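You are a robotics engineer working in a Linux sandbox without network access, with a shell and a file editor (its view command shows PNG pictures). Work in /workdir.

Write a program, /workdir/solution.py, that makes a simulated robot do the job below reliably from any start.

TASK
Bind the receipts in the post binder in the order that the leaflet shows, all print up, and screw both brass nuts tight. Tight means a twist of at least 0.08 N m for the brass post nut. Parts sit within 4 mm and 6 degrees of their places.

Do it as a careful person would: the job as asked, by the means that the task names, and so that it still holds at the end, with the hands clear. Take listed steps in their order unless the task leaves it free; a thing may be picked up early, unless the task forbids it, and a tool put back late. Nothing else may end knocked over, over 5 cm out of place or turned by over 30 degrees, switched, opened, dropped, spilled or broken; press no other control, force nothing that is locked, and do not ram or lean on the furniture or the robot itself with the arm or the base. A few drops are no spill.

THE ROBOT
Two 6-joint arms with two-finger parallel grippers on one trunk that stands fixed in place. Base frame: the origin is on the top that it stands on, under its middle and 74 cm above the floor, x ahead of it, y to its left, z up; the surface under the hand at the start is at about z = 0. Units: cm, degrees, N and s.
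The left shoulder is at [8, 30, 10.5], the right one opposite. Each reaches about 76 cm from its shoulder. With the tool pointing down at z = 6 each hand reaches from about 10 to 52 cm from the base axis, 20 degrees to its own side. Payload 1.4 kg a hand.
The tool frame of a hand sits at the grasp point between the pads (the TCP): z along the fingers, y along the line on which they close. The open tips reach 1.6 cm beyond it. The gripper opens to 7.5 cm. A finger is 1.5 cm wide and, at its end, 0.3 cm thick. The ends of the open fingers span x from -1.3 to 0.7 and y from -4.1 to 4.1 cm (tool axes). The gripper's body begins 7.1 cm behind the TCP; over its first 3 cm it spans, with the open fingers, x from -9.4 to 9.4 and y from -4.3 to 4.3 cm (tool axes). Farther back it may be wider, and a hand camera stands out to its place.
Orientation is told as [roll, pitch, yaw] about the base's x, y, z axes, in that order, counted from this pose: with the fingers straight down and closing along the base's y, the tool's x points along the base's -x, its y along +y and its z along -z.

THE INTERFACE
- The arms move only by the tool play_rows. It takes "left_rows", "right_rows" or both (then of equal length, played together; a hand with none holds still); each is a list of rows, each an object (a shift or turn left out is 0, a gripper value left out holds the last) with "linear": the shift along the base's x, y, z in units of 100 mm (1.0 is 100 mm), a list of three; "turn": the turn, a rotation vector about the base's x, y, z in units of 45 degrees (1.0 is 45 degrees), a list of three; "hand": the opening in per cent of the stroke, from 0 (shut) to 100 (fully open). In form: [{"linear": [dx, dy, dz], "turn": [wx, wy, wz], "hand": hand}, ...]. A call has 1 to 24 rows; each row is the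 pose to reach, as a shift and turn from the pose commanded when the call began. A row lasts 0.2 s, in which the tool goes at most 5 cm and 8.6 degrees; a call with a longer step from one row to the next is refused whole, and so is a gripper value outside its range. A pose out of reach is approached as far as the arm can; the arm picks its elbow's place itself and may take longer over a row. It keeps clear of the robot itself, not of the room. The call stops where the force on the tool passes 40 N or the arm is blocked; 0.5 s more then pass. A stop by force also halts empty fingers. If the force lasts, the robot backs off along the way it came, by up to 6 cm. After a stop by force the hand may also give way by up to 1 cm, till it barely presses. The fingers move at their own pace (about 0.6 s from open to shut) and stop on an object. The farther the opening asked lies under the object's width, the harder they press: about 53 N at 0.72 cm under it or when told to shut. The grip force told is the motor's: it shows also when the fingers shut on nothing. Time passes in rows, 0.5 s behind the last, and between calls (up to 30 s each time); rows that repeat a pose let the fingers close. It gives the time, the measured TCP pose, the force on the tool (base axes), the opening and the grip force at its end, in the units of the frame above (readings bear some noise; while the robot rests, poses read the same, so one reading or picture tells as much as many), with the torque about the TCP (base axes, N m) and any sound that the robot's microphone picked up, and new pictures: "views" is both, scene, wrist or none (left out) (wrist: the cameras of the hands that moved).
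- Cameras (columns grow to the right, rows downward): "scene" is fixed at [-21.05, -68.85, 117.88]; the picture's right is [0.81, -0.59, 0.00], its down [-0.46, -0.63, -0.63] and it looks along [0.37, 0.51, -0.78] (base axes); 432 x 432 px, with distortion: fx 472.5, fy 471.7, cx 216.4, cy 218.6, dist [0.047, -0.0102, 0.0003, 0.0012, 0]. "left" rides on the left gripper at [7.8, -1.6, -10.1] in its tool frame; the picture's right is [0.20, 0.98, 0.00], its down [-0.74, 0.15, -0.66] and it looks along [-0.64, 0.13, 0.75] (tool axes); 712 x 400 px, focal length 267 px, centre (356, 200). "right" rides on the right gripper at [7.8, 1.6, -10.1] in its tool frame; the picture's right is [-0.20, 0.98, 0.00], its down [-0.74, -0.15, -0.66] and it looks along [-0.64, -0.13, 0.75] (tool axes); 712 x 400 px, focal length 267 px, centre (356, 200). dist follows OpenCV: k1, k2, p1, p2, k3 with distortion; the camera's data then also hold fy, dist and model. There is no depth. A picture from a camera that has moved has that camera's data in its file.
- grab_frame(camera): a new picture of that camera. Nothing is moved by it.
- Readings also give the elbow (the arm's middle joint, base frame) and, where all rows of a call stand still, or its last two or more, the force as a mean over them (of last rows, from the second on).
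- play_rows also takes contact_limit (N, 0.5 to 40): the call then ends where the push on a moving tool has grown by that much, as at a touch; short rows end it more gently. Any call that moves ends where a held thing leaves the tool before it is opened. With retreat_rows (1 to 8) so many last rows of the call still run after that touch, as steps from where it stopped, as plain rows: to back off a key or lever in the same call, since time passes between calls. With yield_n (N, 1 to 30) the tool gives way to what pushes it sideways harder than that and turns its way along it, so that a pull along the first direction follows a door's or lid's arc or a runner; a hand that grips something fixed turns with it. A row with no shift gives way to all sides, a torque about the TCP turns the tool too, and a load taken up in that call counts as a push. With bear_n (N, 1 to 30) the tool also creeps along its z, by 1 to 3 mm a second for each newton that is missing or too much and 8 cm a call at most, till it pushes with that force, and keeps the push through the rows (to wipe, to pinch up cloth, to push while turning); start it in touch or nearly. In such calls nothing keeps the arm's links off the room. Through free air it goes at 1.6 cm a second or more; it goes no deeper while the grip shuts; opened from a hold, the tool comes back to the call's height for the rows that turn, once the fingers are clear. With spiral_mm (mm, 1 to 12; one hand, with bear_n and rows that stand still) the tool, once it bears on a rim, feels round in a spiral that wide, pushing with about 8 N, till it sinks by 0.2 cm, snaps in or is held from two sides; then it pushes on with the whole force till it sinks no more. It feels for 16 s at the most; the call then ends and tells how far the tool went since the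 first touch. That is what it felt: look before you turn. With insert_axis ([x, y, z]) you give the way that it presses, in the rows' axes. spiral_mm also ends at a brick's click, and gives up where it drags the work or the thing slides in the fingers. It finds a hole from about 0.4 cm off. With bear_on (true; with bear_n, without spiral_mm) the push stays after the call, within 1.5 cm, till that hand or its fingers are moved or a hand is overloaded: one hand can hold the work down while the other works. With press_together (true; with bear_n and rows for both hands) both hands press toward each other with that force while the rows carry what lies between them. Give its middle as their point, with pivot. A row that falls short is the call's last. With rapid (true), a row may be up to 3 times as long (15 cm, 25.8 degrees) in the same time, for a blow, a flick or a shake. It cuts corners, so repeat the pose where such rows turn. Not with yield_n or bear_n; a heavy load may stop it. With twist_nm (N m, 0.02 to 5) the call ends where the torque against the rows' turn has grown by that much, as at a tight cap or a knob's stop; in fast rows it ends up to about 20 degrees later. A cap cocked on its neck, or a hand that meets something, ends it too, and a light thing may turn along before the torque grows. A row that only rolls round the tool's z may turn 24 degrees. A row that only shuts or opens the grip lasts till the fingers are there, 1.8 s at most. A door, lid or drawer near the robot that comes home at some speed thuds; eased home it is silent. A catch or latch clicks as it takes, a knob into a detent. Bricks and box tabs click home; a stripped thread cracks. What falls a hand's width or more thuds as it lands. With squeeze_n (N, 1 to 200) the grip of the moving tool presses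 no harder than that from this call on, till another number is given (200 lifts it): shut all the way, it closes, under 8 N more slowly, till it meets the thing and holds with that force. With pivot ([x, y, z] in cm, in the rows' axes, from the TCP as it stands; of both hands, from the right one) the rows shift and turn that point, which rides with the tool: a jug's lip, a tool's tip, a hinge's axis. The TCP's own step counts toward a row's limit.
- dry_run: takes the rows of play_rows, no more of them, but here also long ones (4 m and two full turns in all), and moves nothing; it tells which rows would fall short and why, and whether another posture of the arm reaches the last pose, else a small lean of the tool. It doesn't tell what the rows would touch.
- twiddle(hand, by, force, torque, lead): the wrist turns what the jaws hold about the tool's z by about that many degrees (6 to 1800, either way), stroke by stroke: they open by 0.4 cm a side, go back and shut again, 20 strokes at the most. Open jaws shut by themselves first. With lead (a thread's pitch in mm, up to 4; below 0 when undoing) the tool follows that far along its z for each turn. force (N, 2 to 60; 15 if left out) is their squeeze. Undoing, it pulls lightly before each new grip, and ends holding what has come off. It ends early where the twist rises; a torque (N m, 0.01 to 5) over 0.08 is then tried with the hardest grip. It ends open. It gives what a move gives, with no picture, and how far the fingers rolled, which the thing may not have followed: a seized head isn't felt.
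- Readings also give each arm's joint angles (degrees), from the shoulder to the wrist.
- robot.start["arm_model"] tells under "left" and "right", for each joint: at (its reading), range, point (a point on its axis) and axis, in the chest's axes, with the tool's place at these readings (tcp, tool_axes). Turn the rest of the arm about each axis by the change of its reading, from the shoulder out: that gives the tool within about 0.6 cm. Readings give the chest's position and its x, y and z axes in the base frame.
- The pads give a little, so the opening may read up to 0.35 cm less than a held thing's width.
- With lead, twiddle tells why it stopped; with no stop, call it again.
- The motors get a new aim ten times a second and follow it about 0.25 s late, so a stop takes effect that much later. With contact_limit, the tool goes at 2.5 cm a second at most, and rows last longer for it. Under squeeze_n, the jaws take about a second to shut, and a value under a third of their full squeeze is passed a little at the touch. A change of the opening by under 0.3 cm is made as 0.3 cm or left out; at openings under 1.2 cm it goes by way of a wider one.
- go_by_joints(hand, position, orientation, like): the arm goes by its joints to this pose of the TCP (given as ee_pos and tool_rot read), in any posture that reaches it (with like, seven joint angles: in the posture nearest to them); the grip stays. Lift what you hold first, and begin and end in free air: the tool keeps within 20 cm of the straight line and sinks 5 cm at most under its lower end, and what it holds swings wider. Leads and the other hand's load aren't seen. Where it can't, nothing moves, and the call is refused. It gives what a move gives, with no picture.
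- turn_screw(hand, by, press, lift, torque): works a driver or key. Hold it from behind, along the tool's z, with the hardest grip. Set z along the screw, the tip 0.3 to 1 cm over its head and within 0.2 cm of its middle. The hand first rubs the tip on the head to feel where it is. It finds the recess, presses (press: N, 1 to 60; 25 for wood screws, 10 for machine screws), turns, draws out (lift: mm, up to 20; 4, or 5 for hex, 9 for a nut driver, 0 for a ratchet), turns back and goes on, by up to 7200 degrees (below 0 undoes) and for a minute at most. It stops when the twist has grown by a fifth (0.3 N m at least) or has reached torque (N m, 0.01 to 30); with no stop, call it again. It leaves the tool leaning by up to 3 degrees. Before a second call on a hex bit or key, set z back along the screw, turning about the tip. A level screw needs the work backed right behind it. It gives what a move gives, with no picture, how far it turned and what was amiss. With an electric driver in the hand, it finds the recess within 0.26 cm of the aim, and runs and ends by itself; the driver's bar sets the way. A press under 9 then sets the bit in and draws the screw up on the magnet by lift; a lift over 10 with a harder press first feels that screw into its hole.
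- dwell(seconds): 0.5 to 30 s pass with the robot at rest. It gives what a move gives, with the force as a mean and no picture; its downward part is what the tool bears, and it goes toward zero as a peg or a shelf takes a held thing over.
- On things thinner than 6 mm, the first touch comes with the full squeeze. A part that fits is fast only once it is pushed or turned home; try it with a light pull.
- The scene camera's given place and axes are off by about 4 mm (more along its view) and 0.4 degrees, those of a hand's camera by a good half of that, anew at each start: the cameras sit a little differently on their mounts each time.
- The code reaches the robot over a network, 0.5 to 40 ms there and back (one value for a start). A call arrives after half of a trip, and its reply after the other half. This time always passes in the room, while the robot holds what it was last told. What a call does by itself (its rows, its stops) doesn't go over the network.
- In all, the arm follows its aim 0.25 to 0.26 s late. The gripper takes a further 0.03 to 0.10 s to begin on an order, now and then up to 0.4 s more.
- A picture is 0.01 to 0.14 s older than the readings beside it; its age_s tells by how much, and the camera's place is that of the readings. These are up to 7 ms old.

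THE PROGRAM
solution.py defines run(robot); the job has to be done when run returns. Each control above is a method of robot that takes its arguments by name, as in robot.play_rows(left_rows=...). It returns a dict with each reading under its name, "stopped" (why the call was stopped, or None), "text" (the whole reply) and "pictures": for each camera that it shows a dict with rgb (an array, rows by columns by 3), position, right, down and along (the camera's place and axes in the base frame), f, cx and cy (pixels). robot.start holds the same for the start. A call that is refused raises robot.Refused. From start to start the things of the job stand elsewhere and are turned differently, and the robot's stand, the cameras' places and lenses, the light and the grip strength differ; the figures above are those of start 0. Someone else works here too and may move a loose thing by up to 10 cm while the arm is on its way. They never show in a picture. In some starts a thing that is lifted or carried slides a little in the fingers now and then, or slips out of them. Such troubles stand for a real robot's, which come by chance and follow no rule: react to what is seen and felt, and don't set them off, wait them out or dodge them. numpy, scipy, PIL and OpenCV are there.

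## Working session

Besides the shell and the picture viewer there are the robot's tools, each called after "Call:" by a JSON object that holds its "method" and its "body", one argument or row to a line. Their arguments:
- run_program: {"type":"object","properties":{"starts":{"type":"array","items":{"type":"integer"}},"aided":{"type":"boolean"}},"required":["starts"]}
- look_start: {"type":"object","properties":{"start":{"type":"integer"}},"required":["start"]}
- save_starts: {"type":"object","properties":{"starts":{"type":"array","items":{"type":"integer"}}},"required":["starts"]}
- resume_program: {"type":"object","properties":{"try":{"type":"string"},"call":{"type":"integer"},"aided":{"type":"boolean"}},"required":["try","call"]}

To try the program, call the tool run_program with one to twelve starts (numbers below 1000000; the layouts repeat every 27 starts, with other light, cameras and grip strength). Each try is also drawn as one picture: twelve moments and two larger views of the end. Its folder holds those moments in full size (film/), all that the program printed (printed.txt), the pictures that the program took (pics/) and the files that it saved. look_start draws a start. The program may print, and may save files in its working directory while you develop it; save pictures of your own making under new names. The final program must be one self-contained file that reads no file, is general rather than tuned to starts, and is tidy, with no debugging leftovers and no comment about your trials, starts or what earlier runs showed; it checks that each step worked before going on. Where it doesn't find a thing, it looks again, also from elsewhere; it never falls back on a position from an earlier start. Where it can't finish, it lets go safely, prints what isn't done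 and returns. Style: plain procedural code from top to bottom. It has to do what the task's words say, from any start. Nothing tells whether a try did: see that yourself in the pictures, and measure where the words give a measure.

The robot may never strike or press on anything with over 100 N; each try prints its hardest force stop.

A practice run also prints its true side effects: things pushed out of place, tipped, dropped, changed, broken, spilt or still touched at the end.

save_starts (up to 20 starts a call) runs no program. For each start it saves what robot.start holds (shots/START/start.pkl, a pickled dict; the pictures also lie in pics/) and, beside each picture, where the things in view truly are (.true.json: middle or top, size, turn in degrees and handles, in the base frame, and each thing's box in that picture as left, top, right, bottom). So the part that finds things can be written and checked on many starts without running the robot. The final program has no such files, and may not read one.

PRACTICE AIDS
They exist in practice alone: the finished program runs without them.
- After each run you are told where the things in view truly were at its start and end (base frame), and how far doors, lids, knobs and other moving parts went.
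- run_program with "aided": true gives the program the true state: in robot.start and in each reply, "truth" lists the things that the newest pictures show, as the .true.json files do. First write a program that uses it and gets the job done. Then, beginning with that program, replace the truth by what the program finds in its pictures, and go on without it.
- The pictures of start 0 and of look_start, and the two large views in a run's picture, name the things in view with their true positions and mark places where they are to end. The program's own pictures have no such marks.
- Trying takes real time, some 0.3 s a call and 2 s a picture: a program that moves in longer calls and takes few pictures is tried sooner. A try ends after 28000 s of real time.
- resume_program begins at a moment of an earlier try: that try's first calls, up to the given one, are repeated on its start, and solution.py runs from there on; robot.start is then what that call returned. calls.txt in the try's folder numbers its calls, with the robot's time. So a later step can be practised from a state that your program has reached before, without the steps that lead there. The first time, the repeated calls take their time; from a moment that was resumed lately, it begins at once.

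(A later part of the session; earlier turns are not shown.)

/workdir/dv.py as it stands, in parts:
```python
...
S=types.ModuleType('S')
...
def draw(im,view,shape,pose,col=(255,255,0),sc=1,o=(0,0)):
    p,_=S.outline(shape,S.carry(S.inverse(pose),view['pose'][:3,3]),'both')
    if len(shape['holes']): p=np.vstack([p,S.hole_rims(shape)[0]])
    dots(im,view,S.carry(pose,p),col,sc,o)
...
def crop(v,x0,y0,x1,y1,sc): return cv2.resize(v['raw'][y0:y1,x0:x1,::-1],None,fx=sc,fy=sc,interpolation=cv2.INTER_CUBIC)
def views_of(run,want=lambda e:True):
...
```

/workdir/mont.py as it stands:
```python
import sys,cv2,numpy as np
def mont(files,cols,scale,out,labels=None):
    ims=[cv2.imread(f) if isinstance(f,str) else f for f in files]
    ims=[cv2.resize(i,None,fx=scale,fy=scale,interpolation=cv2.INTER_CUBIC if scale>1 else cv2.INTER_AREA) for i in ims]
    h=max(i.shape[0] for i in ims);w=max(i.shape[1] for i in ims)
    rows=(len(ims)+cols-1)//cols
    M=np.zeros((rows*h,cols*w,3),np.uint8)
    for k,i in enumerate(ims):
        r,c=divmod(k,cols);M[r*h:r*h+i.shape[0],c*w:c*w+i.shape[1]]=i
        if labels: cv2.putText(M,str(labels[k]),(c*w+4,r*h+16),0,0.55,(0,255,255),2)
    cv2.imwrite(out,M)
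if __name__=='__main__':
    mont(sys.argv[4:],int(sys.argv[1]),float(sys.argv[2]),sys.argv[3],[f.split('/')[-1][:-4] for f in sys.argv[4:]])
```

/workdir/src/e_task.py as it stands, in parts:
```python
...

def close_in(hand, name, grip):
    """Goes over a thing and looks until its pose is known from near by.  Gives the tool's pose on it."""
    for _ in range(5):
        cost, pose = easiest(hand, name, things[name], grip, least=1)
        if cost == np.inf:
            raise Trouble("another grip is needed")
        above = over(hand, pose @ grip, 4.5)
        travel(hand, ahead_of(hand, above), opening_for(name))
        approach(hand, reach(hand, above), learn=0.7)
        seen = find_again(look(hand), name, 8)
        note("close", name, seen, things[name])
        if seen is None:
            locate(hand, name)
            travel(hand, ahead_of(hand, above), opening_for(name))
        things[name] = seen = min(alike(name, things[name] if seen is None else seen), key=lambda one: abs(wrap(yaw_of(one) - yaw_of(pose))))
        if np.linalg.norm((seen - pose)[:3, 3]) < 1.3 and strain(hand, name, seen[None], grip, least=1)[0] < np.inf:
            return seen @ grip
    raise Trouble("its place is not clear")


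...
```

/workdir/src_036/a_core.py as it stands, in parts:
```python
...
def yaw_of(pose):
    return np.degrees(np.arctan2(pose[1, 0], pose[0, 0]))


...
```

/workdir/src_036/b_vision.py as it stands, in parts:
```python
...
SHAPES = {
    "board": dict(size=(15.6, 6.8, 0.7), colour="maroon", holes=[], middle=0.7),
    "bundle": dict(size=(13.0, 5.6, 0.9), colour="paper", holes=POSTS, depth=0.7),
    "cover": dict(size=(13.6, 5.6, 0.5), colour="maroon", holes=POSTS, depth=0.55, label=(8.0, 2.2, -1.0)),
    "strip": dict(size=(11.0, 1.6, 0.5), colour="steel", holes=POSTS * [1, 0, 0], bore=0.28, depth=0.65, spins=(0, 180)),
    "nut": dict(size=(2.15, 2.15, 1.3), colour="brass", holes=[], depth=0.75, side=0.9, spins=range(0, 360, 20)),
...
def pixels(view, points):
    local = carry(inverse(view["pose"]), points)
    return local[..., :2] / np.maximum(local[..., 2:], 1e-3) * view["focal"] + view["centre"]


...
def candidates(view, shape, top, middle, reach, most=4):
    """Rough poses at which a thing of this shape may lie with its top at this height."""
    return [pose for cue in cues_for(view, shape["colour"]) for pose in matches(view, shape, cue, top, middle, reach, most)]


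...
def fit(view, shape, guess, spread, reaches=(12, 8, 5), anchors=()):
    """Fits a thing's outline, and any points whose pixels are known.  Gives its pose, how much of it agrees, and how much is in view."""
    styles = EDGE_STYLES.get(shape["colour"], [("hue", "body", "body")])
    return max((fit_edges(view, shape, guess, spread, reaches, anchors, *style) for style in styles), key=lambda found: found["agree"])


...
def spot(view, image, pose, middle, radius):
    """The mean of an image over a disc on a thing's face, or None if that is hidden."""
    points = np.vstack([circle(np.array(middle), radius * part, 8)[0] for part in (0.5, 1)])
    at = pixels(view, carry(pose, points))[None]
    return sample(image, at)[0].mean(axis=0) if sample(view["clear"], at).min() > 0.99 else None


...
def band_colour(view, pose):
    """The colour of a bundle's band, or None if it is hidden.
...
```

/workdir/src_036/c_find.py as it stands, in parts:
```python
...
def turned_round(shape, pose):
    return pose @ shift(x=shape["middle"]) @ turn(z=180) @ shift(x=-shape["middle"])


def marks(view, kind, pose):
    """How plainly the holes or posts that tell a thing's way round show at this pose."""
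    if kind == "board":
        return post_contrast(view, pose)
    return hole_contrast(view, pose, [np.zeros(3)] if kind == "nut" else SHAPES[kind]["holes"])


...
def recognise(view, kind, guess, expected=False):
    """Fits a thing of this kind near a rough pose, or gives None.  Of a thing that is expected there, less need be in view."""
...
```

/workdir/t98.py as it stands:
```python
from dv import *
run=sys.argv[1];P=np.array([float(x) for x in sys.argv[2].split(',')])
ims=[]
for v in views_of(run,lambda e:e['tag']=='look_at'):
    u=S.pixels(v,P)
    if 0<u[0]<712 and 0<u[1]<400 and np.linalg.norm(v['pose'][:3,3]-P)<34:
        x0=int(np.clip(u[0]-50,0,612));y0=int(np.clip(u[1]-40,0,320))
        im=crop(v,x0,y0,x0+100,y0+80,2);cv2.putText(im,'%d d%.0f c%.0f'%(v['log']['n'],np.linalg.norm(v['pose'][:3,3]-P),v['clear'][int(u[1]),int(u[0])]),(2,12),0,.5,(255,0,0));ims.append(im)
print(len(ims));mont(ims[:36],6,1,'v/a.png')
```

Call:
{"method": "run_program", "body": {
  "starts": [325,326,327,329,331,332,333,338,339,342,344,307],
  "aided": true
}}

```text
start 325: the program ran to its end; ended at 1888 s after 862 calls; force stops 0; side effects: none; picture: runs/037_start325/film.png
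truly, at the start (base frame, cm): green tab card middle [24.7, 29.6, 1.4], turned -8.0 degrees; green banded receipt bundle middle [41.0, -37.0, 0.5], turned 155.0 degrees; orange tab card middle [47.2, 21.8, 1.4], turned 0.0 degrees; orange banded receipt bundle middle [26.2, -25.8, 0.5], turned 9.0 degrees; blue tab card middle [22.2, 12.6, 1.4], turned -8.0 degrees; blue banded receipt bundle middle [22.1, -37.8, 0.5], turned -173.0 degrees; red tab card middle [47.2, 13.2, 1.4], turned 0.0 degrees; red banded receipt bundle middle [16.6, -10.9, 0.5], turned 36.0 degrees; yellow tab card middle [23.4, 21.1, 1.4], turned -8.0 degrees; yellow banded receipt bundle middle [47.8, -21.2, 0.5], turned 96.0 degrees; binder front cover middle [46.5, 30.4, 1.6], turned 0.0 degrees; steel clamp strip middle [42.1, -4.8, 1.6], turned -91.0 degrees; brass post nut middle [56.2, -33.6, 0.7], turned 38.0 degrees; brass post nut middle [50.9, -8.8, 0.7], turned -77.0 degrees; card rest middle [46.5, 21.8, 0.7], turned -90.0 degrees; small red stamp middle [30.5, 46.5, 2.9], turned -83.0 degrees
truly, at the end (base frame, cm): green tab card middle [31.6, -2.5, 0.8], turned -88.0 degrees; orange tab card middle [31.6, -2.5, 1.9], turned -88.0 degrees; orange banded receipt bundle middle [31.7, -1.9, 2.4], turned -88.0 degrees; blue banded receipt bundle middle [31.7, -1.9, 3.5], turned -88.0 degrees; red banded receipt bundle middle [31.7, -1.8, 4.6], turned -88.0 degrees; yellow banded receipt bundle middle [31.7, -1.9, 5.7], turned -88.0 degrees; binder front cover middle [31.7, -1.8, 6.4], turned -88.0 degrees; steel clamp strip middle [33.4, -1.8, 6.9], turned -88.0 degrees; brass post nut middle [33.5, -5.8, 8.0], turned 65.0 degrees; brass post nut middle [33.2, 2.2, 8.0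], turned -130.0 degrees; small black stamp middle [23.0, 46.5, 2.9], turned -83.0 degrees; small orange stamp middle [23.0, 53.5, 2.9], turned -90.0 degrees; small red stamp middle [30.5, 46.5, 2.9], turned -83.0 degrees; small blue stamp middle [30.5, 53.5, 2.9], turned -90.0 degrees; small green stamp middle [23.0, 60.5, 2.9], turned -97.0 degrees; small yellow stamp middle [30.5, 60.5, 2.9], turned -97.0 degrees
green bundle - a move was stopped
blue card - the holes do not find the studs
strip - a move was stopped
second nut - it is not where it was
The receipts are bound and both nuts are tight.

start 326: the program ran to its end; ended at 1640 s after 717 calls; force stops 0; side effects: none; picture: runs/037_start326/film.png
truly, at the start (base frame, cm): green tab card middle [20.1, 23.1, 1.4], turned 29.0 degrees; green banded receipt bundle middle [42.7, -39.0, 0.5], turned 3.0 degrees; orange tab card middle [46.0, 10.5, 1.4], turned -1.0 degrees; orange banded receipt bundle middle [18.0, -45.5, 0.5], turned 64.0 degrees; blue tab card middle [28.5, 8.1, 1.4], turned 29.0 degrees; blue banded receipt bundle middle [45.1, -54.8, 0.5], turned -67.0 degrees; red tab card middle [45.9, 1.9, 1.4], turned -1.0 degrees; red banded receipt bundle middle [24.6, -28.2, 0.5], turned 175.0 degrees; yellow tab card middle [24.3, 15.6, 1.4], turned 29.0 degrees; yellow banded receipt bundle middle [43.1, -26.6, 0.5], turned -171.0 degrees; binder front cover middle [45.4, 19.2, 1.6], turned -1.0 degrees; steel clamp strip middle [46.2, -12.7, 1.6], turned -106.0 degrees; brass post nut middle [21.9, -15.5, 0.7], turned -21.0 degrees; brass post nut middle [33.5, -53.9, 0.7], turned 148.0 degrees; small red stamp middle [30.5, 36.5, 2.9], turned -83.0 degrees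; small stamp wheel middle [45.0, 40.5, 1.5], turned -70.0 degrees
truly, at the end (base frame, cm): green tab card middle [32.1, -12.7, 0.8], turned -90.0 degrees; green banded receipt bundle middle [32.2, -12.0, 1.3], turned -91.0 degrees; orange tab card middle [32.1, -12.6, 1.9], turned -90.0 degrees; orange banded receipt bundle middle [32.2, -12.0, 2.4], turned -91.0 degrees; blue tab card middle [32.1, -12.7, 3.0], turned -90.0 degrees; blue banded receipt bundle middle [32.2, -12.0, 3.5], turned -91.0 degrees; red tab card middle [32.1, -12.7, 4.0], turned -91.0 degrees; red banded receipt bundle middle [32.1, -12.0, 4.6], turned -91.0 degrees; yellow tab card middle [32.1, -12.7, 5.1], turned -91.0 degrees; yellow banded receipt bundle middle [32.2, -12.0, 5.7], turned -90.0 degrees; binder front cover middle [32.2, -11.9, 6.4], turned -90.0 degrees; steel clamp strip middle [33.8, -12.0, 6.9], turned -91.0 degrees; brass post nut middle [33.8, -16.0, 8.0], turned -75.0 degrees; brass post nut middle [33.9, -8.0, 8.0], turned -42.0 degrees; small orange stamp middle [23.0, 43.5, 2.9], turned -90.0 degrees; small black stamp middle [23.0, 36.5, 2.9], turned -83.0 degrees
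blue bundle - another grip is needed
The receipts are bound and both nuts are tight.

start 327: the program ran to its end; ended at 1588 s after 680 calls; force stops 0; side effects: none; picture: runs/037_start327/film.png
truly, at the start (base frame, cm): green tab card middle [21.7, 40.7, 1.4], turned -1.0 degrees; green banded receipt bundle middle [45.0, -14.8, 0.5], turned -4.0 degrees; orange tab card middle [46.5, 35.9, 1.4], turned -2.0 degrees; orange banded receipt bundle middle [17.3, -9.5, 0.5], turned -25.0 degrees; blue tab card middle [21.5, 23.5, 1.4], turned -1.0 degrees; blue banded receipt bundle middle [39.7, -29.4, 0.5], turned -108.0 degrees; red tab card middle [46.1, 27.3, 1.4], turned -2.0 degrees; red banded receipt bundle middle [54.6, -33.2, 0.5], turned -116.0 degrees; yellow tab card middle [21.6, 32.1, 1.4], turned -1.0 degrees; yellow banded receipt bundle middle [46.5, -7.2, 0.5], turned 0.0 degrees; binder front cover middle [46.1, 44.5, 1.6], turned -2.0 degrees; steel clamp strip middle [43.1, 4.1, 1.6], turned -110.0 degrees; brass post nut middle [57.5, -21.6, 0.7], turned 107.0 degrees; brass post nut middle [22.2, -31.1, 0.7], turned -83.0 degrees; card rest middle [45.8, 35.9, 0.7], turned -92.0 degrees; card rest middle [20.9, 32.1, 0.7], turned -91.0 degrees
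truly, at the end (base frame, cm): green tab card middle [32.1, 7.4, 0.8], turned -90.0 degrees; green banded receipt bundle middle [32.1, 8.1, 1.3], turned -90.0 degrees; orange tab card middle [32.1, 7.4, 1.9], turned -90.0 degrees; orange banded receipt bundle middle [32.1, 8.1, 2.4], turned -90.0 degrees; blue tab card middle [32.1, 7.4, 3.0], turned -90.0 degrees; blue banded receipt bundle middle [32.2, 8.0, 3.5], turned -90.0 degrees; red tab card middle [32.1, 7.4, 4.0], turned -90.0 degrees; red banded receipt bundle middle [32.1, 8.0, 4.6], turned -90.0 degrees; yellow tab card middle [32.1, 7.4, 5.1], turned -90.0 degrees; yellow banded receipt bundle middle [32.1, 8.1, 5.7], turned -90.0 degrees; binder front cover middle [32.2, 8.0, 6.4], turned -90.0 degrees; steel clamp strip middle [33.8, 8.0, 6.9], turned 90.0 degrees; brass post nut middle [33.8, 4.0, 8.0], turned 163.0 degrees; brass post nut middle [33.9, 12.0, 8.0], turned 88.0 degrees; small black stamp middle [23.0, 56.5, 2.9], turned -83.0 degrees; black gear middle [25.5, -53.0, 1.0], turned -90.0 degrees
The receipts are bound and both nuts are tight.

start 329: the program ran to its end; ended at 2029 s after 940 calls; force stops 0; side effects: none; picture: runs/037_start329/film.png
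truly, at the start (base frame, cm): green tab card middle [14.9, 61.0, 1.4], turned 23.0 degrees; green banded receipt bundle middle [48.3, -2.1, 0.5], turned -109.0 degrees; orange tab card middle [47.2, 51.8, 1.4], turned 0.0 degrees; orange banded receipt bundle middle [16.9, 11.4, 0.5], turned 12.0 degrees; blue tab card middle [21.6, 45.1, 1.4], turned 23.0 degrees; blue banded receipt bundle middle [33.4, -4.5, 0.5], turned -70.0 degrees; red tab card middle [47.2, 43.2, 1.4], turned 0.0 degrees; red banded receipt bundle middle [19.1, -10.2, 0.5], turned 140.0 degrees; yellow tab card middle [18.3, 53.1, 1.4], turned 23.0 degrees; yellow banded receipt bundle middle [42.5, 12.3, 0.5], turned 9.0 degrees; binder front cover middle [46.5, 60.4, 1.6], turned 0.0 degrees; steel clamp strip middle [40.6, 31.4, 1.6], turned -89.0 degrees; brass post nut middle [61.0, 2.0, 0.7], turned 165.0 degrees; brass post nut middle [51.4, -14.3, 0.7], turned -101.0 degrees; bar rest middle [40.6, 31.4, 0.7], turned -89.0 degrees; binder back board middle [32.5, 27.4, 4.1], turned -90.0 degrees
truly, at the end (base frame, cm): green tab card middle [32.4, 27.0, 0.8], turned -92.0 degrees; green banded receipt bundle middle [32.5, 27.8, 1.3], turned -92.0 degrees; orange tab card middle [32.4, 27.1, 1.9], turned -92.0 degrees; orange banded receipt bundle middle [32.4, 27.7, 2.4], turned -92.0 degrees; blue tab card middle [32.5, 27.1, 3.0], turned -92.0 degrees; blue banded receipt bundle middle [32.5, 27.8, 3.5], turned -92.0 degrees; red tab card middle [32.4, 27.0, 4.0], turned -92.0 degrees; red banded receipt bundle middle [32.4, 27.8, 4.6], turned -92.0 degrees; yellow tab card middle [32.4, 27.0, 5.1], turned -93.0 degrees; yellow banded receipt bundle middle [32.4, 27.8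, 5.7], turned -92.0 degrees; binder front cover middle [32.4, 27.7, 6.4], turned -92.0 degrees; steel clamp strip middle [34.1, 27.7, 6.9], turned 88.0 degrees; brass post nut middle [34.3, 31.7, 8.0], turned -51.0 degrees; brass post nut middle [34.0, 23.7, 8.0], turned 65.0 degrees; black gear middle [25.5, -33.0, 1.0], turned -90.0 degrees; card rest middle [17.6, 52.8, 0.7], turned -67.0 degrees
blue bundle - a move was stopped
first nut - it is not over the stud
first nut - a move was stopped
second nut - it is not where it was
second nut - it is not where it was
second nut - it is not where it was
second nut - it is not where it was
second nut - another grip is needed
second nut - it is not where it was
The receipts are bound and both nuts are tight.

start 331: the program ran to its end; ended at 1390 s after 595 calls; force stops 0; side effects: none; picture: runs/037_start331/film.png
truly, at the start (base frame, cm): green tab card middle [20.1, 49.8, 1.4], turned 3.0 degrees; green banded receipt bundle middle [17.9, -15.5, 0.5], turned -49.0 degrees; orange tab card middle [46.7, 43.2, 1.4], turned -5.0 degrees; orange banded receipt bundle middle [22.9, -3.7, 0.5], turned 174.0 degrees; blue tab card middle [21.1, 32.6, 1.4], turned 3.0 degrees; blue banded receipt bundle middle [35.8, -17.1, 0.5], turned 167.0 degrees; red tab card middle [46.0, 34.7, 1.4], turned -5.0 degrees; red banded receipt bundle middle [14.5, 11.7, 0.5], turned 42.0 degrees; yellow tab card middle [20.6, 41.2, 1.4], turned 3.0 degrees; yellow banded receipt bundle middle [45.8, 6.9, 0.5], turned -28.0 degrees; binder front cover middle [46.8, 51.9, 1.6], turned -5.0 degrees; steel clamp strip middle [45.1, 23.0, 1.6], turned -56.0 degrees; brass post nut middle [36.9, -3.7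, 0.7], turned 48.0 degrees; brass post nut middle [46.5, -3.5, 0.7], turned 163.0 degrees; bar rest middle [45.1, 23.0, 0.7], turned -56.0 degrees; binder back board middle [32.5, 17.4, 4.1], turned -90.0 degrees
truly, at the end (base frame, cm): green tab card middle [32.3, 17.2, 0.8], turned -91.0 degrees; green banded receipt bundle middle [32.4, 17.9, 1.3], turned -91.0 degrees; orange tab card middle [32.5, 17.3, 1.9], turned -91.0 degrees; orange banded receipt bundle middle [32.5, 17.9, 2.4], turned -91.0 degrees; blue tab card middle [32.4, 17.3, 3.0], turned -91.0 degrees; blue banded receipt bundle middle [32.4, 18.0, 3.5], turned -91.0 degrees; red tab card middle [32.4, 17.3, 4.0], turned -91.0 degrees; red banded receipt bundle middle [32.4, 18.0, 4.6], turned -91.0 degrees; yellow tab card middle [32.4, 17.3, 5.1], turned -91.0 degrees; yellow banded receipt bundle middle [32.4, 17.9, 5.7], turned -91.0 degrees; binder front cover middle [32.4, 18.0, 6.4], turned -91.0 degrees; steel clamp strip middle [34.1, 17.9, 6.9], turned -91.0 degrees; brass post nut middle [34.1, 13.9, 8.0], turned 92.0 degrees; brass post nut middle [34.2, 21.9, 8.0], turned -168.0 degrees; black gear middle [25.5, -43.0, 1.0], turned -90.0 degrees; card rest middle [19.9, 41.1, 0.7], turned -87.0 degrees
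The receipts are bound and both nuts are tight.

start 332: the program ran to its end; ended at 1545 s after 675 calls; force stops 0; side effects: none; picture: runs/037_start332/film.png
truly, at the start (base frame, cm): green tab card middle [28.7, 24.6, 1.4], turned 1.0 degrees; green banded receipt bundle middle [42.4, -37.5, 0.5], turned 12.0 degrees; orange tab card middle [47.2, 11.8, 1.4], turned 0.0 degrees; orange banded receipt bundle middle [40.9, -27.5, 0.5], turned 177.0 degrees; blue tab card middle [29.1, 7.4, 1.4], turned 1.0 degrees; blue banded receipt bundle middle [32.8, -51.4, 0.5], turned 162.0 degrees; red tab card middle [47.2, 3.2, 1.4], turned 0.0 degrees; red banded receipt bundle middle [23.4, -33.5, 0.5], turned -179.0 degrees; yellow tab card middle [28.9, 16.0, 1.4], turned 1.0 degrees; yellow banded receipt bundle middle [16.0, -13.9, 0.5], turned 6.0 degrees; binder front cover middle [46.5, 20.4, 1.6], turned 0.0 degrees; steel clamp strip middle [43.4, -15.1, 1.6], turned -114.0 degrees; brass post nut middle [52.8, -45.4, 0.7], turned -56.0 degrees; small red stamp middle [30.5, 36.5, 2.9], turned -83.0 degrees; small stamp wheel middle [45.0, 40.5, 1.5], turned -70.0 degrees; bar rest middle [43.4, -15.1, 0.7], turned -114.0 degrees
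truly, at the end (base frame, cm): green banded receipt bundle middle [31.3, -11.1, 1.3], turned -99.0 degrees; orange tab card middle [31.3, -11.8, 1.9], turned -99.0 degrees; orange banded receipt bundle middle [31.4, -11.0, 2.4], turned -99.0 degrees; blue banded receipt bundle middle [31.3, -11.0, 3.5], turned -99.0 degrees; red banded receipt bundle middle [31.3, -11.1, 4.6], turned -99.0 degrees; yellow tab card middle [31.2, -11.6, 5.1], turned -99.0 degrees; yellow banded receipt bundle middle [31.4, -11.0, 5.7], turned -99.0 degrees; binder front cover middle [31.4, -11.0, 6.4], turned -99.0 degrees; steel clamp strip middle [33.0, -11.3, 6.9], turned -99.0 degrees; brass post nut middle [32.4, -15.2, 8.0], turned -133.0 degrees; brass post nut middle [33.6, -7.3, 8.0], turned 9.0 degrees; small orange stamp middle [23.0, 43.5, 2.9], turned -90.0 degrees; small black stamp middle [23.0, 36.5, 2.9], turned -83.0 degrees; small blue stamp middle [30.5, 43.5, 2.9], turned -90.0 degrees; small green stamp middle [23.0, 50.5, 2.9], turned -97.0 degrees; small red stamp middle [30.5, 36.5, 2.9], turned -83.0 degrees
green card - another grip is needed
green card - another grip is needed
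green card - another grip is needed
The receipts are bound and both nuts are tight.

start 333: the program ran to its end; ended at 1352 s after 662 calls; force stops 0; side effects: none; picture: runs/037_start333/film.png
truly, at the start (base frame, cm): green tab card middle [22.5, 39.4, 1.4], turned -4.0 degrees; green banded receipt bundle middle [40.3, -12.0, 0.5], turned -158.0 degrees; orange tab card middle [47.2, 31.8, 1.4], turned 0.0 degrees; orange banded receipt bundle middle [17.0, -16.5, 0.5], turned 11.0 degrees; blue tab card middle [21.5, 22.3, 1.4], turned -4.0 degrees; blue banded receipt bundle middle [54.9, -33.2, 0.5], turned -33.0 degrees; red tab card middle [47.2, 23.2, 1.4], turned 0.0 degrees; red banded receipt bundle middle [19.5, -0.6, 0.5], turned 88.0 degrees; yellow tab card middle [22.0, 30.9, 1.4], turned -4.0 degrees; yellow banded receipt bundle middle [21.5, -34.7, 0.5], turned -66.0 degrees; binder front cover middle [46.5, 40.4, 1.6], turned 0.0 degrees; steel clamp strip middle [47.3, 3.6, 1.6], turned -91.0 degrees; brass post nut middle [40.3, 4.0, 0.7], turned -48.0 degrees; brass post nut middle [45.8, -22.2, 0.7], turned 69.0 degrees; card rest middle [46.5, 31.8, 0.7], turned -90.0 degrees; card rest middle [21.3, 30.9, 0.7], turned -94.0 degrees
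truly, at the end (base frame, cm): green tab card middle [32.3, 7.5, 0.8], turned -90.0 degrees; green banded receipt bundle middle [32.3, 8.0, 1.3], turned -90.0 degrees; orange tab card middle [32.2, 7.5, 1.9], turned -90.0 degrees; orange banded receipt bundle middle [32.3, 8.1, 2.4], turned -90.0 degrees; blue tab card middle [32.3, 7.4, 3.0], turned -90.0 degrees; blue banded receipt bundle middle [32.3, 8.1, 3.5], turned -90.0 degrees; red tab card middle [32.3, 7.4, 4.0], turned -91.0 degrees; red banded receipt bundle middle [32.4, 8.0, 4.6], turned -90.0 degrees; yellow tab card middle [32.3, 7.4, 5.1], turned -90.0 degrees; yellow banded receipt bundle middle [21.5, -34.7, 0.5], turned -66.0 degrees; binder front cover middle [46.5, 40.4, 1.6], turned 0.0 degrees; steel clamp strip middle [47.3, 3.6, 1.6], turned -91.0 degrees; brass post nut middle [45.8, -22.2, 0.7], turned 69.0 degrees; small black stamp middle [23.0, 56.5, 2.9], turned -83.0 degrees; black gear middle [25.5, -53.0, 1.0], turned -90.0 degrees; small red stamp middle [30.5, 56.5, 2.9], turned -83.0 degrees
green bundle - it is not where it was
yellow bundle - a move was stopped
yellow bundle - a move was stopped
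yellow bundle - the yellow bundle is not to be found
yellow bundle - the yellow bundle is not to be found
yellow bundle - the yellow bundle is not to be found
Not done: yellow bundle is not on the posts; cover is not on the posts; strip is not on the posts; first nut is not on the posts; second nut is not on the posts

start 338: the program ran to its end; ended at 1070 s after 486 calls; force stops 0; side effects: none; picture: runs/037_start338/film.png
truly, at the start (base frame, cm): green tab card middle [17.2, 11.4, 1.4], turned 22.0 degrees; green banded receipt bundle middle [44.0, -44.8, 0.5], turned 73.0 degrees; orange tab card middle [47.2, 1.8, 1.4], turned 0.0 degrees; orange banded receipt bundle middle [29.6, -46.7, 0.5], turned 11.0 degrees; blue tab card middle [23.6, -4.6, 1.4], turned 22.0 degrees; blue banded receipt bundle middle [17.4, -56.3, 0.5], turned -2.0 degrees; red tab card middle [47.2, -6.8, 1.4], turned 0.0 degrees; red banded receipt bundle middle [20.2, -18.6, 0.5], turned 25.0 degrees; yellow tab card middle [20.4, 3.4, 1.4], turned 22.0 degrees; yellow banded receipt bundle middle [59.1, -55.7, 0.5], turned 14.0 degrees; binder front cover middle [46.5, 10.4, 1.6], turned 0.0 degrees; steel clamp strip middle [41.9, -18.1, 1.6], turned -101.0 degrees; brass post nut middle [41.1, -31.1, 0.7], turned 87.0 degrees; brass post nut middle [47.6, -55.7, 0.7], turned -49.0 degrees; small stamp wheel middle [45.0, 30.5, 1.5], turned -70.0 degrees; small red stamp middle [30.5, 26.5, 2.9], turned -83.0 degrees
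truly, at the end (base frame, cm): green banded receipt bundle middle [32.4, -21.9, 1.3], turned -90.0 degrees; orange banded receipt bundle middle [32.4, -21.9, 2.4], turned -89.0 degrees; blue tab card middle [32.4, -22.6, 3.0], turned -89.0 degrees; blue banded receipt bundle middle [32.5, -22.0, 3.5], turned -90.0 degrees; red tab card middle [32.4, -22.6, 4.0], turned -90.0 degrees; red banded receipt bundle middle [32.4, -21.9, 4.6], turned -89.0 degrees; yellow tab card middle [20.4, 3.4, 1.4], turned 22.0 degrees; yellow banded receipt bundle middle [59.1, -55.7, 0.5], turned 14.0 degrees; binder front cover middle [46.5, 10.4, 1.6], turned 0.0 degrees; brass post nut middle [41.1, -31.1, 0.7], turned 87.0 degrees; brass post nut middle [47.6, -55.7, 0.7], turned -49.0 degrees; small orange stamp middle [23.0, 33.5, 2.9], turned -90.0 degrees; small blue stamp middle [30.5, 33.5, 2.9], turned -90.0 degrees; small black stamp middle [23.0, 26.5, 2.9], turned -83.0 degrees; small red stamp middle [30.5, 26.5, 2.9], turned -83.0 degrees; small green stamp middle [23.0, 40.5, 2.9], turned -97.0 degrees
orange card - it is not where it was
orange card - it is not where it was
orange card - another grip is needed
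yellow card - it is not where it was
yellow card - it is not where it was
yellow card - it is not where it was
yellow card - it is not where it was
yellow card - it is not where it was
yellow card - it is not where it was
yellow card - it is not where it was
yellow card - it is not where it was
yellow card - it is not where it was
yellow card - it is not where it was
yellow card - it is not where it was
yellow card - it is not where it was
Not done: yellow card is not on the posts; yellow bundle is not on the posts; cover is not on the posts; strip is not on the posts; first nut is not on the posts; second nut is not on the posts

start 339: the program ran to its end; ended at 1715 s after 753 calls; force stops 0; side effects: none; picture: runs/037_start339/film.png
truly, at the start (base frame, cm): green tab card middle [24.1, 33.6, 1.4], turned -4.0 degrees; green banded receipt bundle middle [42.6, -31.3, 0.5], turned -79.0 degrees; orange tab card middle [47.2, 22.8, 1.4], turned -1.0 degrees; orange banded receipt bundle middle [28.5, -23.7, 0.5], turned 13.0 degrees; blue tab card middle [22.8, 16.4, 1.4], turned -4.0 degrees; blue banded receipt bundle middle [24.2, -41.1, 0.5], turned 129.0 degrees; red tab card middle [47.1, 14.2, 1.4], turned -1.0 degrees; red banded receipt bundle middle [22.1, -1.2, 0.5], turned -70.0 degrees; yellow tab card middle [23.5, 25.0, 1.4], turned -4.0 degrees; yellow banded receipt bundle middle [45.5, -17.8, 0.5], turned -2.0 degrees; binder front cover middle [46.7, 31.5, 1.6], turned -1.0 degrees; steel clamp strip middle [46.2, -6.4, 1.6], turned -109.0 degrees; brass post nut middle [54.6, -29.0, 0.7], turned 0.0 degrees; brass post nut middle [59.5, -31.9, 0.7], turned -109.0 degrees; card rest middle [46.5, 22.9, 0.7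], turned -91.0 degrees; card rest middle [22.8, 25.0, 0.7], turned -94.0 degrees
truly, at the end (base frame, cm): green banded receipt bundle middle [32.0, -2.0, 1.3], turned -94.0 degrees; orange banded receipt bundle middle [32.1, -2.0, 2.4], turned -94.0 degrees; blue tab card middle [32.0, -2.5, 3.0], turned -94.0 degrees; blue banded receipt bundle middle [32.0, -1.9, 3.5], turned -94.0 degrees; red tab card middle [31.9, -2.5, 4.0], turned -94.0 degrees; red banded receipt bundle middle [32.0, -1.9, 4.6], turned -94.0 degrees; yellow banded receipt bundle middle [31.9, -1.9, 5.7], turned -94.0 degrees; binder front cover middle [32.0, -1.8, 6.4], turned -94.0 degrees; steel clamp strip middle [33.7, -2.0, 6.9], turned -94.0 degrees; small black stamp middle [23.0, 46.5, 2.9], turned -83.0 degrees; small red stamp middle [30.5, 46.5, 2.9], turned -83.0 degrees; small green stamp middle [23.0, 60.5, 2.9], turned -97.0 degrees; black gear middle [25.5, -63.0, 1.0], turned -90.0 degrees; card rest middle [22.8, 25.0, 0.7], turned -94.0 degrees; blue gear middle [33.5, -63.0, 0.9], turned -90.0 degrees; black top knob middle [22.0, 70.0, 1.5], turned 90.0 degrees
green card - a move was stopped
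The receipts are bound and both nuts are tight.

start 342: the program ran to its end; ended at 1583 s after 687 calls; force stops 0; side effects: none; picture: runs/037_start342/film.png
truly, at the start (base frame, cm): green tab card middle [21.0, 41.1, 1.4], turned 4.0 degrees; green banded receipt bundle middle [44.2, -14.6, 0.5], turned 0.0 degrees; orange tab card middle [47.2, 31.8, 1.4], turned 0.0 degrees; orange banded receipt bundle middle [22.0, -18.7, 0.5], turned 4.0 degrees; blue tab card middle [22.2, 24.0, 1.4], turned 4.0 degrees; blue banded receipt bundle middle [49.9, -29.1, 0.5], turned -93.0 degrees; red tab card middle [47.2, 23.2, 1.4], turned 0.0 degrees; red banded receipt bundle middle [26.0, -7.1, 0.5], turned 1.0 degrees; yellow tab card middle [21.6, 32.5, 1.4], turned 4.0 degrees; yellow banded receipt bundle middle [42.3, -6.9, 0.5], turned 3.0 degrees; binder front cover middle [46.5, 40.4, 1.6], turned 0.0 degrees; steel clamp strip middle [50.4, 11.8, 1.6], turned -101.0 degrees; brass post nut middle [19.0, 6.4, 0.7], turned 145.0 degrees; brass post nut middle [28.8, -35.3, 0.7], turned -15.0 degrees; card rest middle [46.5, 31.8, 0.7], turned -90.0 degrees; card rest middle [20.9, 32.5, 0.7], turned -86.0 degrees
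truly, at the end (base frame, cm): green tab card middle [32.4, 7.3, 0.8], turned -94.0 degrees; green banded receipt bundle middle [32.5, 8.0, 1.3], turned -94.0 degrees; orange tab card middle [32.4, 7.3, 1.9], turned -95.0 degrees; orange banded receipt bundle middle [32.5, 8.0, 2.4], turned -94.0 degrees; blue tab card middle [32.5, 7.3, 3.0], turned -94.0 degrees; blue banded receipt bundle middle [32.6, 7.9, 3.5], turned -94.0 degrees; red tab card middle [32.5, 7.4, 4.0], turned -95.0 degrees; red banded receipt bundle middle [32.6, 8.1, 4.6], turned -95.0 degrees; yellow tab card middle [32.6, 7.3, 5.1], turned -94.0 degrees; yellow banded receipt bundle middle [32.6, 8.0, 5.7], turned -94.0 degrees; binder front cover middle [32.5, 8.0, 6.4], turned -94.0 degrees; steel clamp strip middle [34.2, 7.9, 6.9], turned 86.0 degrees; brass post nut middle [34.5, 11.8, 8.0], turned -91.0 degrees; brass post nut middle [33.9, 3.9, 8.0], turned 54.0 degrees; small black stamp middle [23.0, 56.5, 2.9], turned -83.0 degrees; black gear middle [25.5, -53.0, 1.0], turned -90.0 degrees
green bundle - a move was stopped
yellow bundle - a move was stopped
The receipts are bound and both nuts are tight.

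start 344: the program ran to its end; ended at 1626 s after 724 calls; force stops 0; side effects: none; picture: runs/037_start344/film.png
truly, at the start (base frame, cm): green tab card middle [29.5, 31.9, 1.4], turned -8.0 degrees; green banded receipt bundle middle [48.8, -33.6, 0.5], turned 56.0 degrees; orange tab card middle [45.9, 20.3, 1.4], turned -1.0 degrees; orange banded receipt bundle middle [29.3, -17.6, 0.5], turned 0.0 degrees; blue tab card middle [27.1, 14.9, 1.4], turned -8.0 degrees; blue banded receipt bundle middle [18.3, -42.3, 0.5], turned 155.0 degrees; red tab card middle [45.7, 11.7, 1.4], turned -1.0 degrees; red banded receipt bundle middle [18.2, -2.5, 0.5], turned 118.0 degrees; yellow tab card middle [28.3, 23.4, 1.4], turned -8.0 degrees; yellow banded receipt bundle middle [45.8, -15.8, 0.5], turned 3.0 degrees; binder front cover middle [45.4, 28.9, 1.6], turned -1.0 degrees; steel clamp strip middle [44.3, -5.7, 1.6], turned -66.0 degrees; brass post nut middle [40.2, -25.7, 0.7], turned 91.0 degrees; brass post nut middle [37.8, -43.5, 0.7], turned 47.0 degrees; card rest middle [45.2, 20.3, 0.7], turned -91.0 degrees; card rest middle [27.6, 23.5, 0.7], turned -98.0 degrees
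truly, at the end (base frame, cm): green banded receipt bundle middle [32.0, -1.8, 1.3], turned -92.0 degrees; orange tab card middle [32.0, -2.4, 1.9], turned -92.0 degrees; orange banded receipt bundle middle [32.0, -1.7, 2.4], turned -92.0 degrees; blue tab card middle [32.1, -2.4, 3.0], turned -92.0 degrees; blue banded receipt bundle middle [32.0, -1.8, 3.5], turned -92.0 degrees; red tab card middle [32.1, -2.4, 4.0], turned -92.0 degrees; red banded receipt bundle middle [32.1, -1.7, 4.6], turned -92.0 degrees; yellow tab card middle [32.0, -2.4, 5.1], turned -92.0 degrees; yellow banded receipt bundle middle [32.1, -1.8, 5.7], turned -92.0 degrees; binder front cover middle [32.1, -1.7, 6.4], turned -92.0 degrees; steel clamp strip middle [33.8, -1.9, 6.9], turned -92.0 degrees; brass post nut middle [33.9, 2.1, 8.0], turned 20.0 degrees; brass post nut middle [33.6, -5.8, 8.0], turned -5.0 degrees; small black stamp middle [23.0, 46.5, 2.9], turned -83.0 degrees; small orange stamp middle [23.0, 53.5, 2.9], turned -90.0 degrees; small red stamp middle [30.5, 46.5, 2.9], turned -83.0 degrees
orange bundle - it is not where it was
The receipts are bound and both nuts are tight.

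start 307: the program ran to its end; ended at 1541 s after 664 calls; force stops 0; side effects: none; picture: runs/037_start307/film.png
truly, at the start (base frame, cm): green tab card middle [22.6, 42.3, 1.4], turned 11.0 degrees; green banded receipt bundle middle [41.0, -20.0, 0.5], turned -38.0 degrees; orange tab card middle [46.5, 32.5, 1.4], turned 3.0 degrees; orange banded receipt bundle middle [20.5, 10.2, 0.5], turned -48.0 degrees; blue tab card middle [25.8, 25.4, 1.4], turned 11.0 degrees; blue banded receipt bundle middle [45.0, -35.6, 0.5], turned -132.0 degrees; red tab card middle [47.0, 23.9, 1.4], turned 3.0 degrees; red banded receipt bundle middle [14.9, -16.9, 0.5], turned 156.0 degrees; yellow tab card middle [24.2, 33.8, 1.4], turned 11.0 degrees; yellow banded receipt bundle middle [45.8, -6.4, 0.5], turned 6.0 degrees; binder front cover middle [45.3, 41.0, 1.6], turned 3.0 degrees; steel clamp strip middle [45.8, 8.9, 1.6], turned -72.0 degrees; brass post nut middle [27.0, -9.5, 0.7], turned 58.0 degrees; card rest middle [45.8, 32.4, 0.7], turned -87.0 degrees; card rest middle [23.6, 33.7, 0.7], turned -79.0 degrees; bar rest middle [45.8, 8.9, 0.7], turned -72.0 degrees
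truly, at the end (base frame, cm): green tab card middle [32.3, 7.6, 0.8], turned -93.0 degrees; green banded receipt bundle middle [32.3, 8.3, 1.3], turned -93.0 degrees; orange tab card middle [32.3, 7.6, 1.9], turned -93.0 degrees; orange banded receipt bundle middle [32.3, 8.3, 2.4], turned -93.0 degrees; blue tab card middle [32.3, 7.6, 3.0], turned -93.0 degrees; blue banded receipt bundle middle [32.4, 8.2, 3.5], turned -92.0 degrees; red tab card middle [32.3, 7.6, 4.0], turned -92.0 degrees; red banded receipt bundle middle [32.3, 8.3, 4.6], turned -92.0 degrees; yellow tab card middle [32.3, 7.6, 5.1], turned -92.0 degrees; yellow banded receipt bundle middle [32.3, 8.3, 5.7], turned -92.0 degrees; binder front cover middle [32.3, 8.2, 6.4], turned -92.0 degrees; steel clamp strip middle [34.1, 8.1, 6.9], turned -93.0 degrees; brass post nut middle [34.2, 12.1, 8.0], turned -12.0 degrees; brass post nut middle [33.9, 4.1, 8.0], turned -129.0 degrees; black gear middle [25.5, -53.0, 1.0], turned -90.0 degrees; card rest middle [23.5, 33.7, 0.7], turned -79.0 degrees
The receipts are bound and both nuts are tight.
```

```bash
cd /workdir; grep -n "TROUBLE\|!!" runs/037_*/notes.txt | sed -e 's/runs.037_start//' -e 's/notes.txt://' -e 's/the commanded pose is now.*//' | cut -c1-170 | head -70; echo; grep -n -B7 -A3 "a move was stopped" runs/037_start333/notes.txt | cut -c1-260 | head -50
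```

```text
325/47:[90 191s]    !! play_rows stopped in row 5 (right hand): the held thing left the tool; 
325/48:[90 191s] TROUBLE green bundle a move was stopped
325/153:[282 556s] TROUBLE blue card the holes do not find the studs
325/322:[537 1033s]    !! play_rows stopped in row 4 (right hand): the held thing left the tool; 
325/323:[537 1033s] TROUBLE strip a move was stopped
325/412:[727 1511s] TROUBLE second nut it is not where it was
326/165:[257 509s] TROUBLE blue bundle another grip is needed
329/130:[193 366s]    !! play_rows stopped in row 5 (left hand): the held thing left the tool; 
329/131:[193 366s] TROUBLE blue bundle a move was stopped
329/315:[443 814s] TROUBLE first nut it is not over the stud
329/325:[461 849s]    !! play_rows stopped in row 14 (left hand): the held thing left the tool; 
329/326:[461 849s] TROUBLE first nut a move was stopped
329/405:[656 1358s] TROUBLE second nut it is not where it was
329/412:[702 1440s] TROUBLE second nut it is not where it was
329/419:[730 1493s] TROUBLE second nut it is not where it was
329/426:[758 1547s] TROUBLE second nut it is not where it was
329/432:[781 1589s] TROUBLE second nut another grip is needed
329/439:[792 1610s] TROUBLE second nut it is not where it was
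332/24:[37 86s] TROUBLE green card another grip is needed
332/35:[47 103s] TROUBLE green card another grip is needed
332/46:[57 119s] TROUBLE green card another grip is needed
333/43:[88 204s] TROUBLE green bundle it is not where it was
333/216:[363 734s]    !! play_rows None ["right hand out of reach, approached as far as the arm can: row 2 (row 2: the arm would meet the robot's body; short by 0.4 cm an
333/217:[363 734s] TROUBLE yellow bundle a move was stopped
333/218:[434 890s]    !! play_rows None ['right hand out of reach, approached as far as the arm can: row 15 (row 15: joint 4 at its end (1 is at the shoulder); short by 1
333/219:[434 890s] TROUBLE yellow bundle a move was stopped
333/220:[511 1052s] TROUBLE yellow bundle the yellow bundle is not to be found
333/221:[584 1203s] TROUBLE yellow bundle the yellow bundle is not to be found
333/222:[659 1348s] TROUBLE yellow bundle the yellow bundle is not to be found
338/66:[110 245s] TROUBLE orange card it is not where it was
338/73:[126 282s] TROUBLE orange card it is not where it was
338/80:[141 319s] TROUBLE orange card another grip is needed
338/211:[319 651s] TROUBLE yellow card it is not where it was
338/218:[334 690s] TROUBLE yellow card it is not where it was
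338/225:[349 728s] TROUBLE yellow card it is not where it was
338/232:[364 768s] TROUBLE yellow card it is not where it was
338/239:[379 807s] TROUBLE yellow card it is not where it was
338/246:[395 847s] TROUBLE yellow card it is not where it was
338/253:[410 885s] TROUBLE yellow card it is not where it was
338/256:[424 918s] TROUBLE yellow card it is not where it was
338/263:[439 957s] TROUBLE yellow card it is not where it was
338/266:[453 990s] TROUBLE yellow card it is not where it was
338/269:[467 1023s] TROUBLE yellow card it is not where it was
338/276:[482 1061s] TROUBLE yellow card it is not where it was
339/21:[58 140s]    !! play_rows None ["left hand out of reach, approached as far as the arm can: row 8 (row 8: the arm would meet the robot's body; short by 0.4 cm and 1
339/22:[58 140s] TROUBLE green card a move was stopped
342/52:[91 199s]    !! play_rows stopped in row 5 (left hand): the held thing left the tool; 
342/53:[91 199s] TROUBLE green bundle a move was stopped
342/229:[320 631s]    !! play_rows stopped in row 7 (left hand): the held thing left the tool; 
342/230:[320 631s] TROUBLE yellow bundle a move was stopped
344/89:[132 279s] TROUBLE orange bundle it is not where it was

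210-[326 647s] stud  [0.75 0.75] 0.42
211-[327 648s] lowered [-0.07  0.09 -0.07] F [5.7, -6.7, 2.8] T [0.0, 0.11, -0.12] w 5.49 g 51.4
212-[330 651s] stud  [0.75 1.  ] 0.54
213-[330 651s] stud  [ 0.5 -0.5] 0.51
214-[330 651s] top yellow card ag 0.96 seen 1.00 d [-0.11 -0.13  0.1 ] [ 0.03  0.18 -0.05] T[32.3, 7.4] y-90.0 t0 z[5.0, 5.2] T[32.3, 7.5] y-90.0 t0 z[0.0, 8.3]
215-[330 651s] studs  [ 0.74  1.22  0.47 -0.52] [ 0.05  0.06 -0.1  -0.2 ]
216-[363 734s]    !! play_rows None ["right hand out of reach, approached as far as the arm can: row 2 (row 2: the arm would meet the robot's body; short by 0.4 cm and 2.0 degrees)"]
217:[363 734s] TROUBLE yellow bundle a move was stopped
218-[434 890s]    !! play_rows None ['right hand out of reach, approached as far as the arm can: row 15 (row 15: joint 4 at its end (1 is at the shoulder); short by 1.0 cm and 1.0 degrees)']
219:[434 890s] TROUBLE yellow bundle a move was stopped
220-[511 1052s] TROUBLE yellow bundle the yellow bundle is not to be found
221-[584 1203s] TROUBLE yellow bundle the yellow bundle is not to be found
222-[659 1348s] TROUBLE yellow bundle the yellow bundle is not to be found
```

```bash
cd /workdir && python3 t98.py 037_start333 21.5,-34.7,0.9 >/dev/null; cat > t101.py <<'E'
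from dv import *
# t101 RUN kind x,y lo hi : what take_stock makes of the thing at this place
run,kind=sys.argv[1:3];P=np.array([float(x) for x in sys.argv[3].split(',')]);lo,hi=map(int,sys.argv[4:6]);ims=[]
for v in views_of(run,lambda e:lo<=e['n']<=hi and e['tag'] in('look_at','close_in')):
    u=S.pixels(v,P)
    if not(20<u[0]<692 and 20<u[1]<380 and np.linalg.norm(v['pose'][:3,3]-P)<40): continue
    sh=S.SHAPES[kind];x0=int(np.clip(u[0]-130,0,452));y0=int(np.clip(u[1]-100,0,200));im=crop(v,x0,y0,x0+260,y0+200,1.3)
    out='no candidate'
    for g in S.candidates(v,sh,P[2],P,6,1):
        f=S.fit(v,sh,g,{"nut": [1, 1, 0.2, 1, 1, 0.1], "strip": [1, 1, 0.7, 1, 3, 5]}.get(kind,[1,1,1,4,4,5]));o=S.turned_round(sh,f['pose']);r=S.recognise(v,kind,g)
        out='%s y%.0f ag %.2f seen %.2f marks %.2f %.2f rec %s %s'%(f['pose'][:3,3],S.yaw_of(f['pose']),f['agree'],f['seen'],S.marks(v,kind,f['pose']),S.marks(v,kind,o),r is not None,S.band_colour(v,r['pose']) if r and kind=='bundle' else '')
        if kind=='bundle': out+=str(S.spot(v,v['hue'],f['pose'],(0,0,0),.6))
        draw(im,v,sh,f['pose'],sc=1.3,o=(x0,y0))
    print(v['log']['n'],v['log']['tag'],'d%.0f'%np.linalg.norm(v['pose'][:3,3]-P),out)
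    cv2.putText(im,'%d %s'%(v['log']['n'],v['log']['tag']),(2,12),0,.5,(255,0,0));ims.append(im)
mont(ims[:12],4,1,'v/a.png')
E
python3 t101.py 037_start333 bundle 21.5,-34.7,0.9 0 440 | cut -c1-160 | head -30
```

```text
103 close_in d39 no candidate
106 close_in d38 no candidate
149 close_in d26 [ 19.08 -35.49   1.3 ] y113 ag 0.77 seen 0.58 marks 0.09 2.58 rec False None
275 close_in d39 [ 20.96 -31.61   0.5 ] y21 ag 0.92 seen 0.50 marks 0.06 0.00 rec False None
334 look_at d24 [ 20.74 -34.51   0.76] y114 ag 0.86 seen 0.46 marks 0.00 1.68 rec True paleNone
336 look_at d28 [ 20.9  -35.27   0.8 ] y114 ag 0.90 seen 0.42 marks 0.00 1.38 rec False None
340 look_at d23 [ 20.55 -34.42   0.86] y114 ag 0.71 seen 0.90 marks 0.01 1.90 rec True pale[0.08 0.01]
344 look_at d25 [ 20.53 -34.68   0.98] y114 ag 0.78 seen 1.00 marks 0.01 1.68 rec True pale[ 0.08 -0.01]
352 look_at d24 [ 20.56 -34.5    0.88] y114 ag 0.79 seen 0.92 marks 0.01 2.08 rec True pale[0.08 0.01]
367 look_at d24 [ 20.75 -34.78   0.87] y114 ag 0.77 seen 0.79 marks 0.00 1.72 rec True pale[ 0.09 -0.01]
369 look_at d23 [ 20.59 -34.43   0.89] y114 ag 0.77 seen 0.89 marks 0.01 2.02 rec True pale[0.08 0.01]
373 look_at d25 [ 20.53 -34.74   0.99] y114 ag 0.76 seen 1.00 marks 0.01 1.73 rec True pale[ 0.08 -0.  ]
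377 look_at d25 [ 20.48 -34.75   0.98] y114 ag 0.77 seen 1.00 marks 0.01 1.67 rec True pale[ 0.08 -0.01]
409 look_at d24 [ 20.66 -34.08   0.97] y114 ag 0.66 seen 0.80 marks 0.00 1.52 rec True pale[0.04 0.02]
439 look_at d24 [ 20.71 -34.63   0.84] y114 ag 0.79 seen 0.77 marks 0.00 1.74 rec True pale[ 0.09 -0.02]
```

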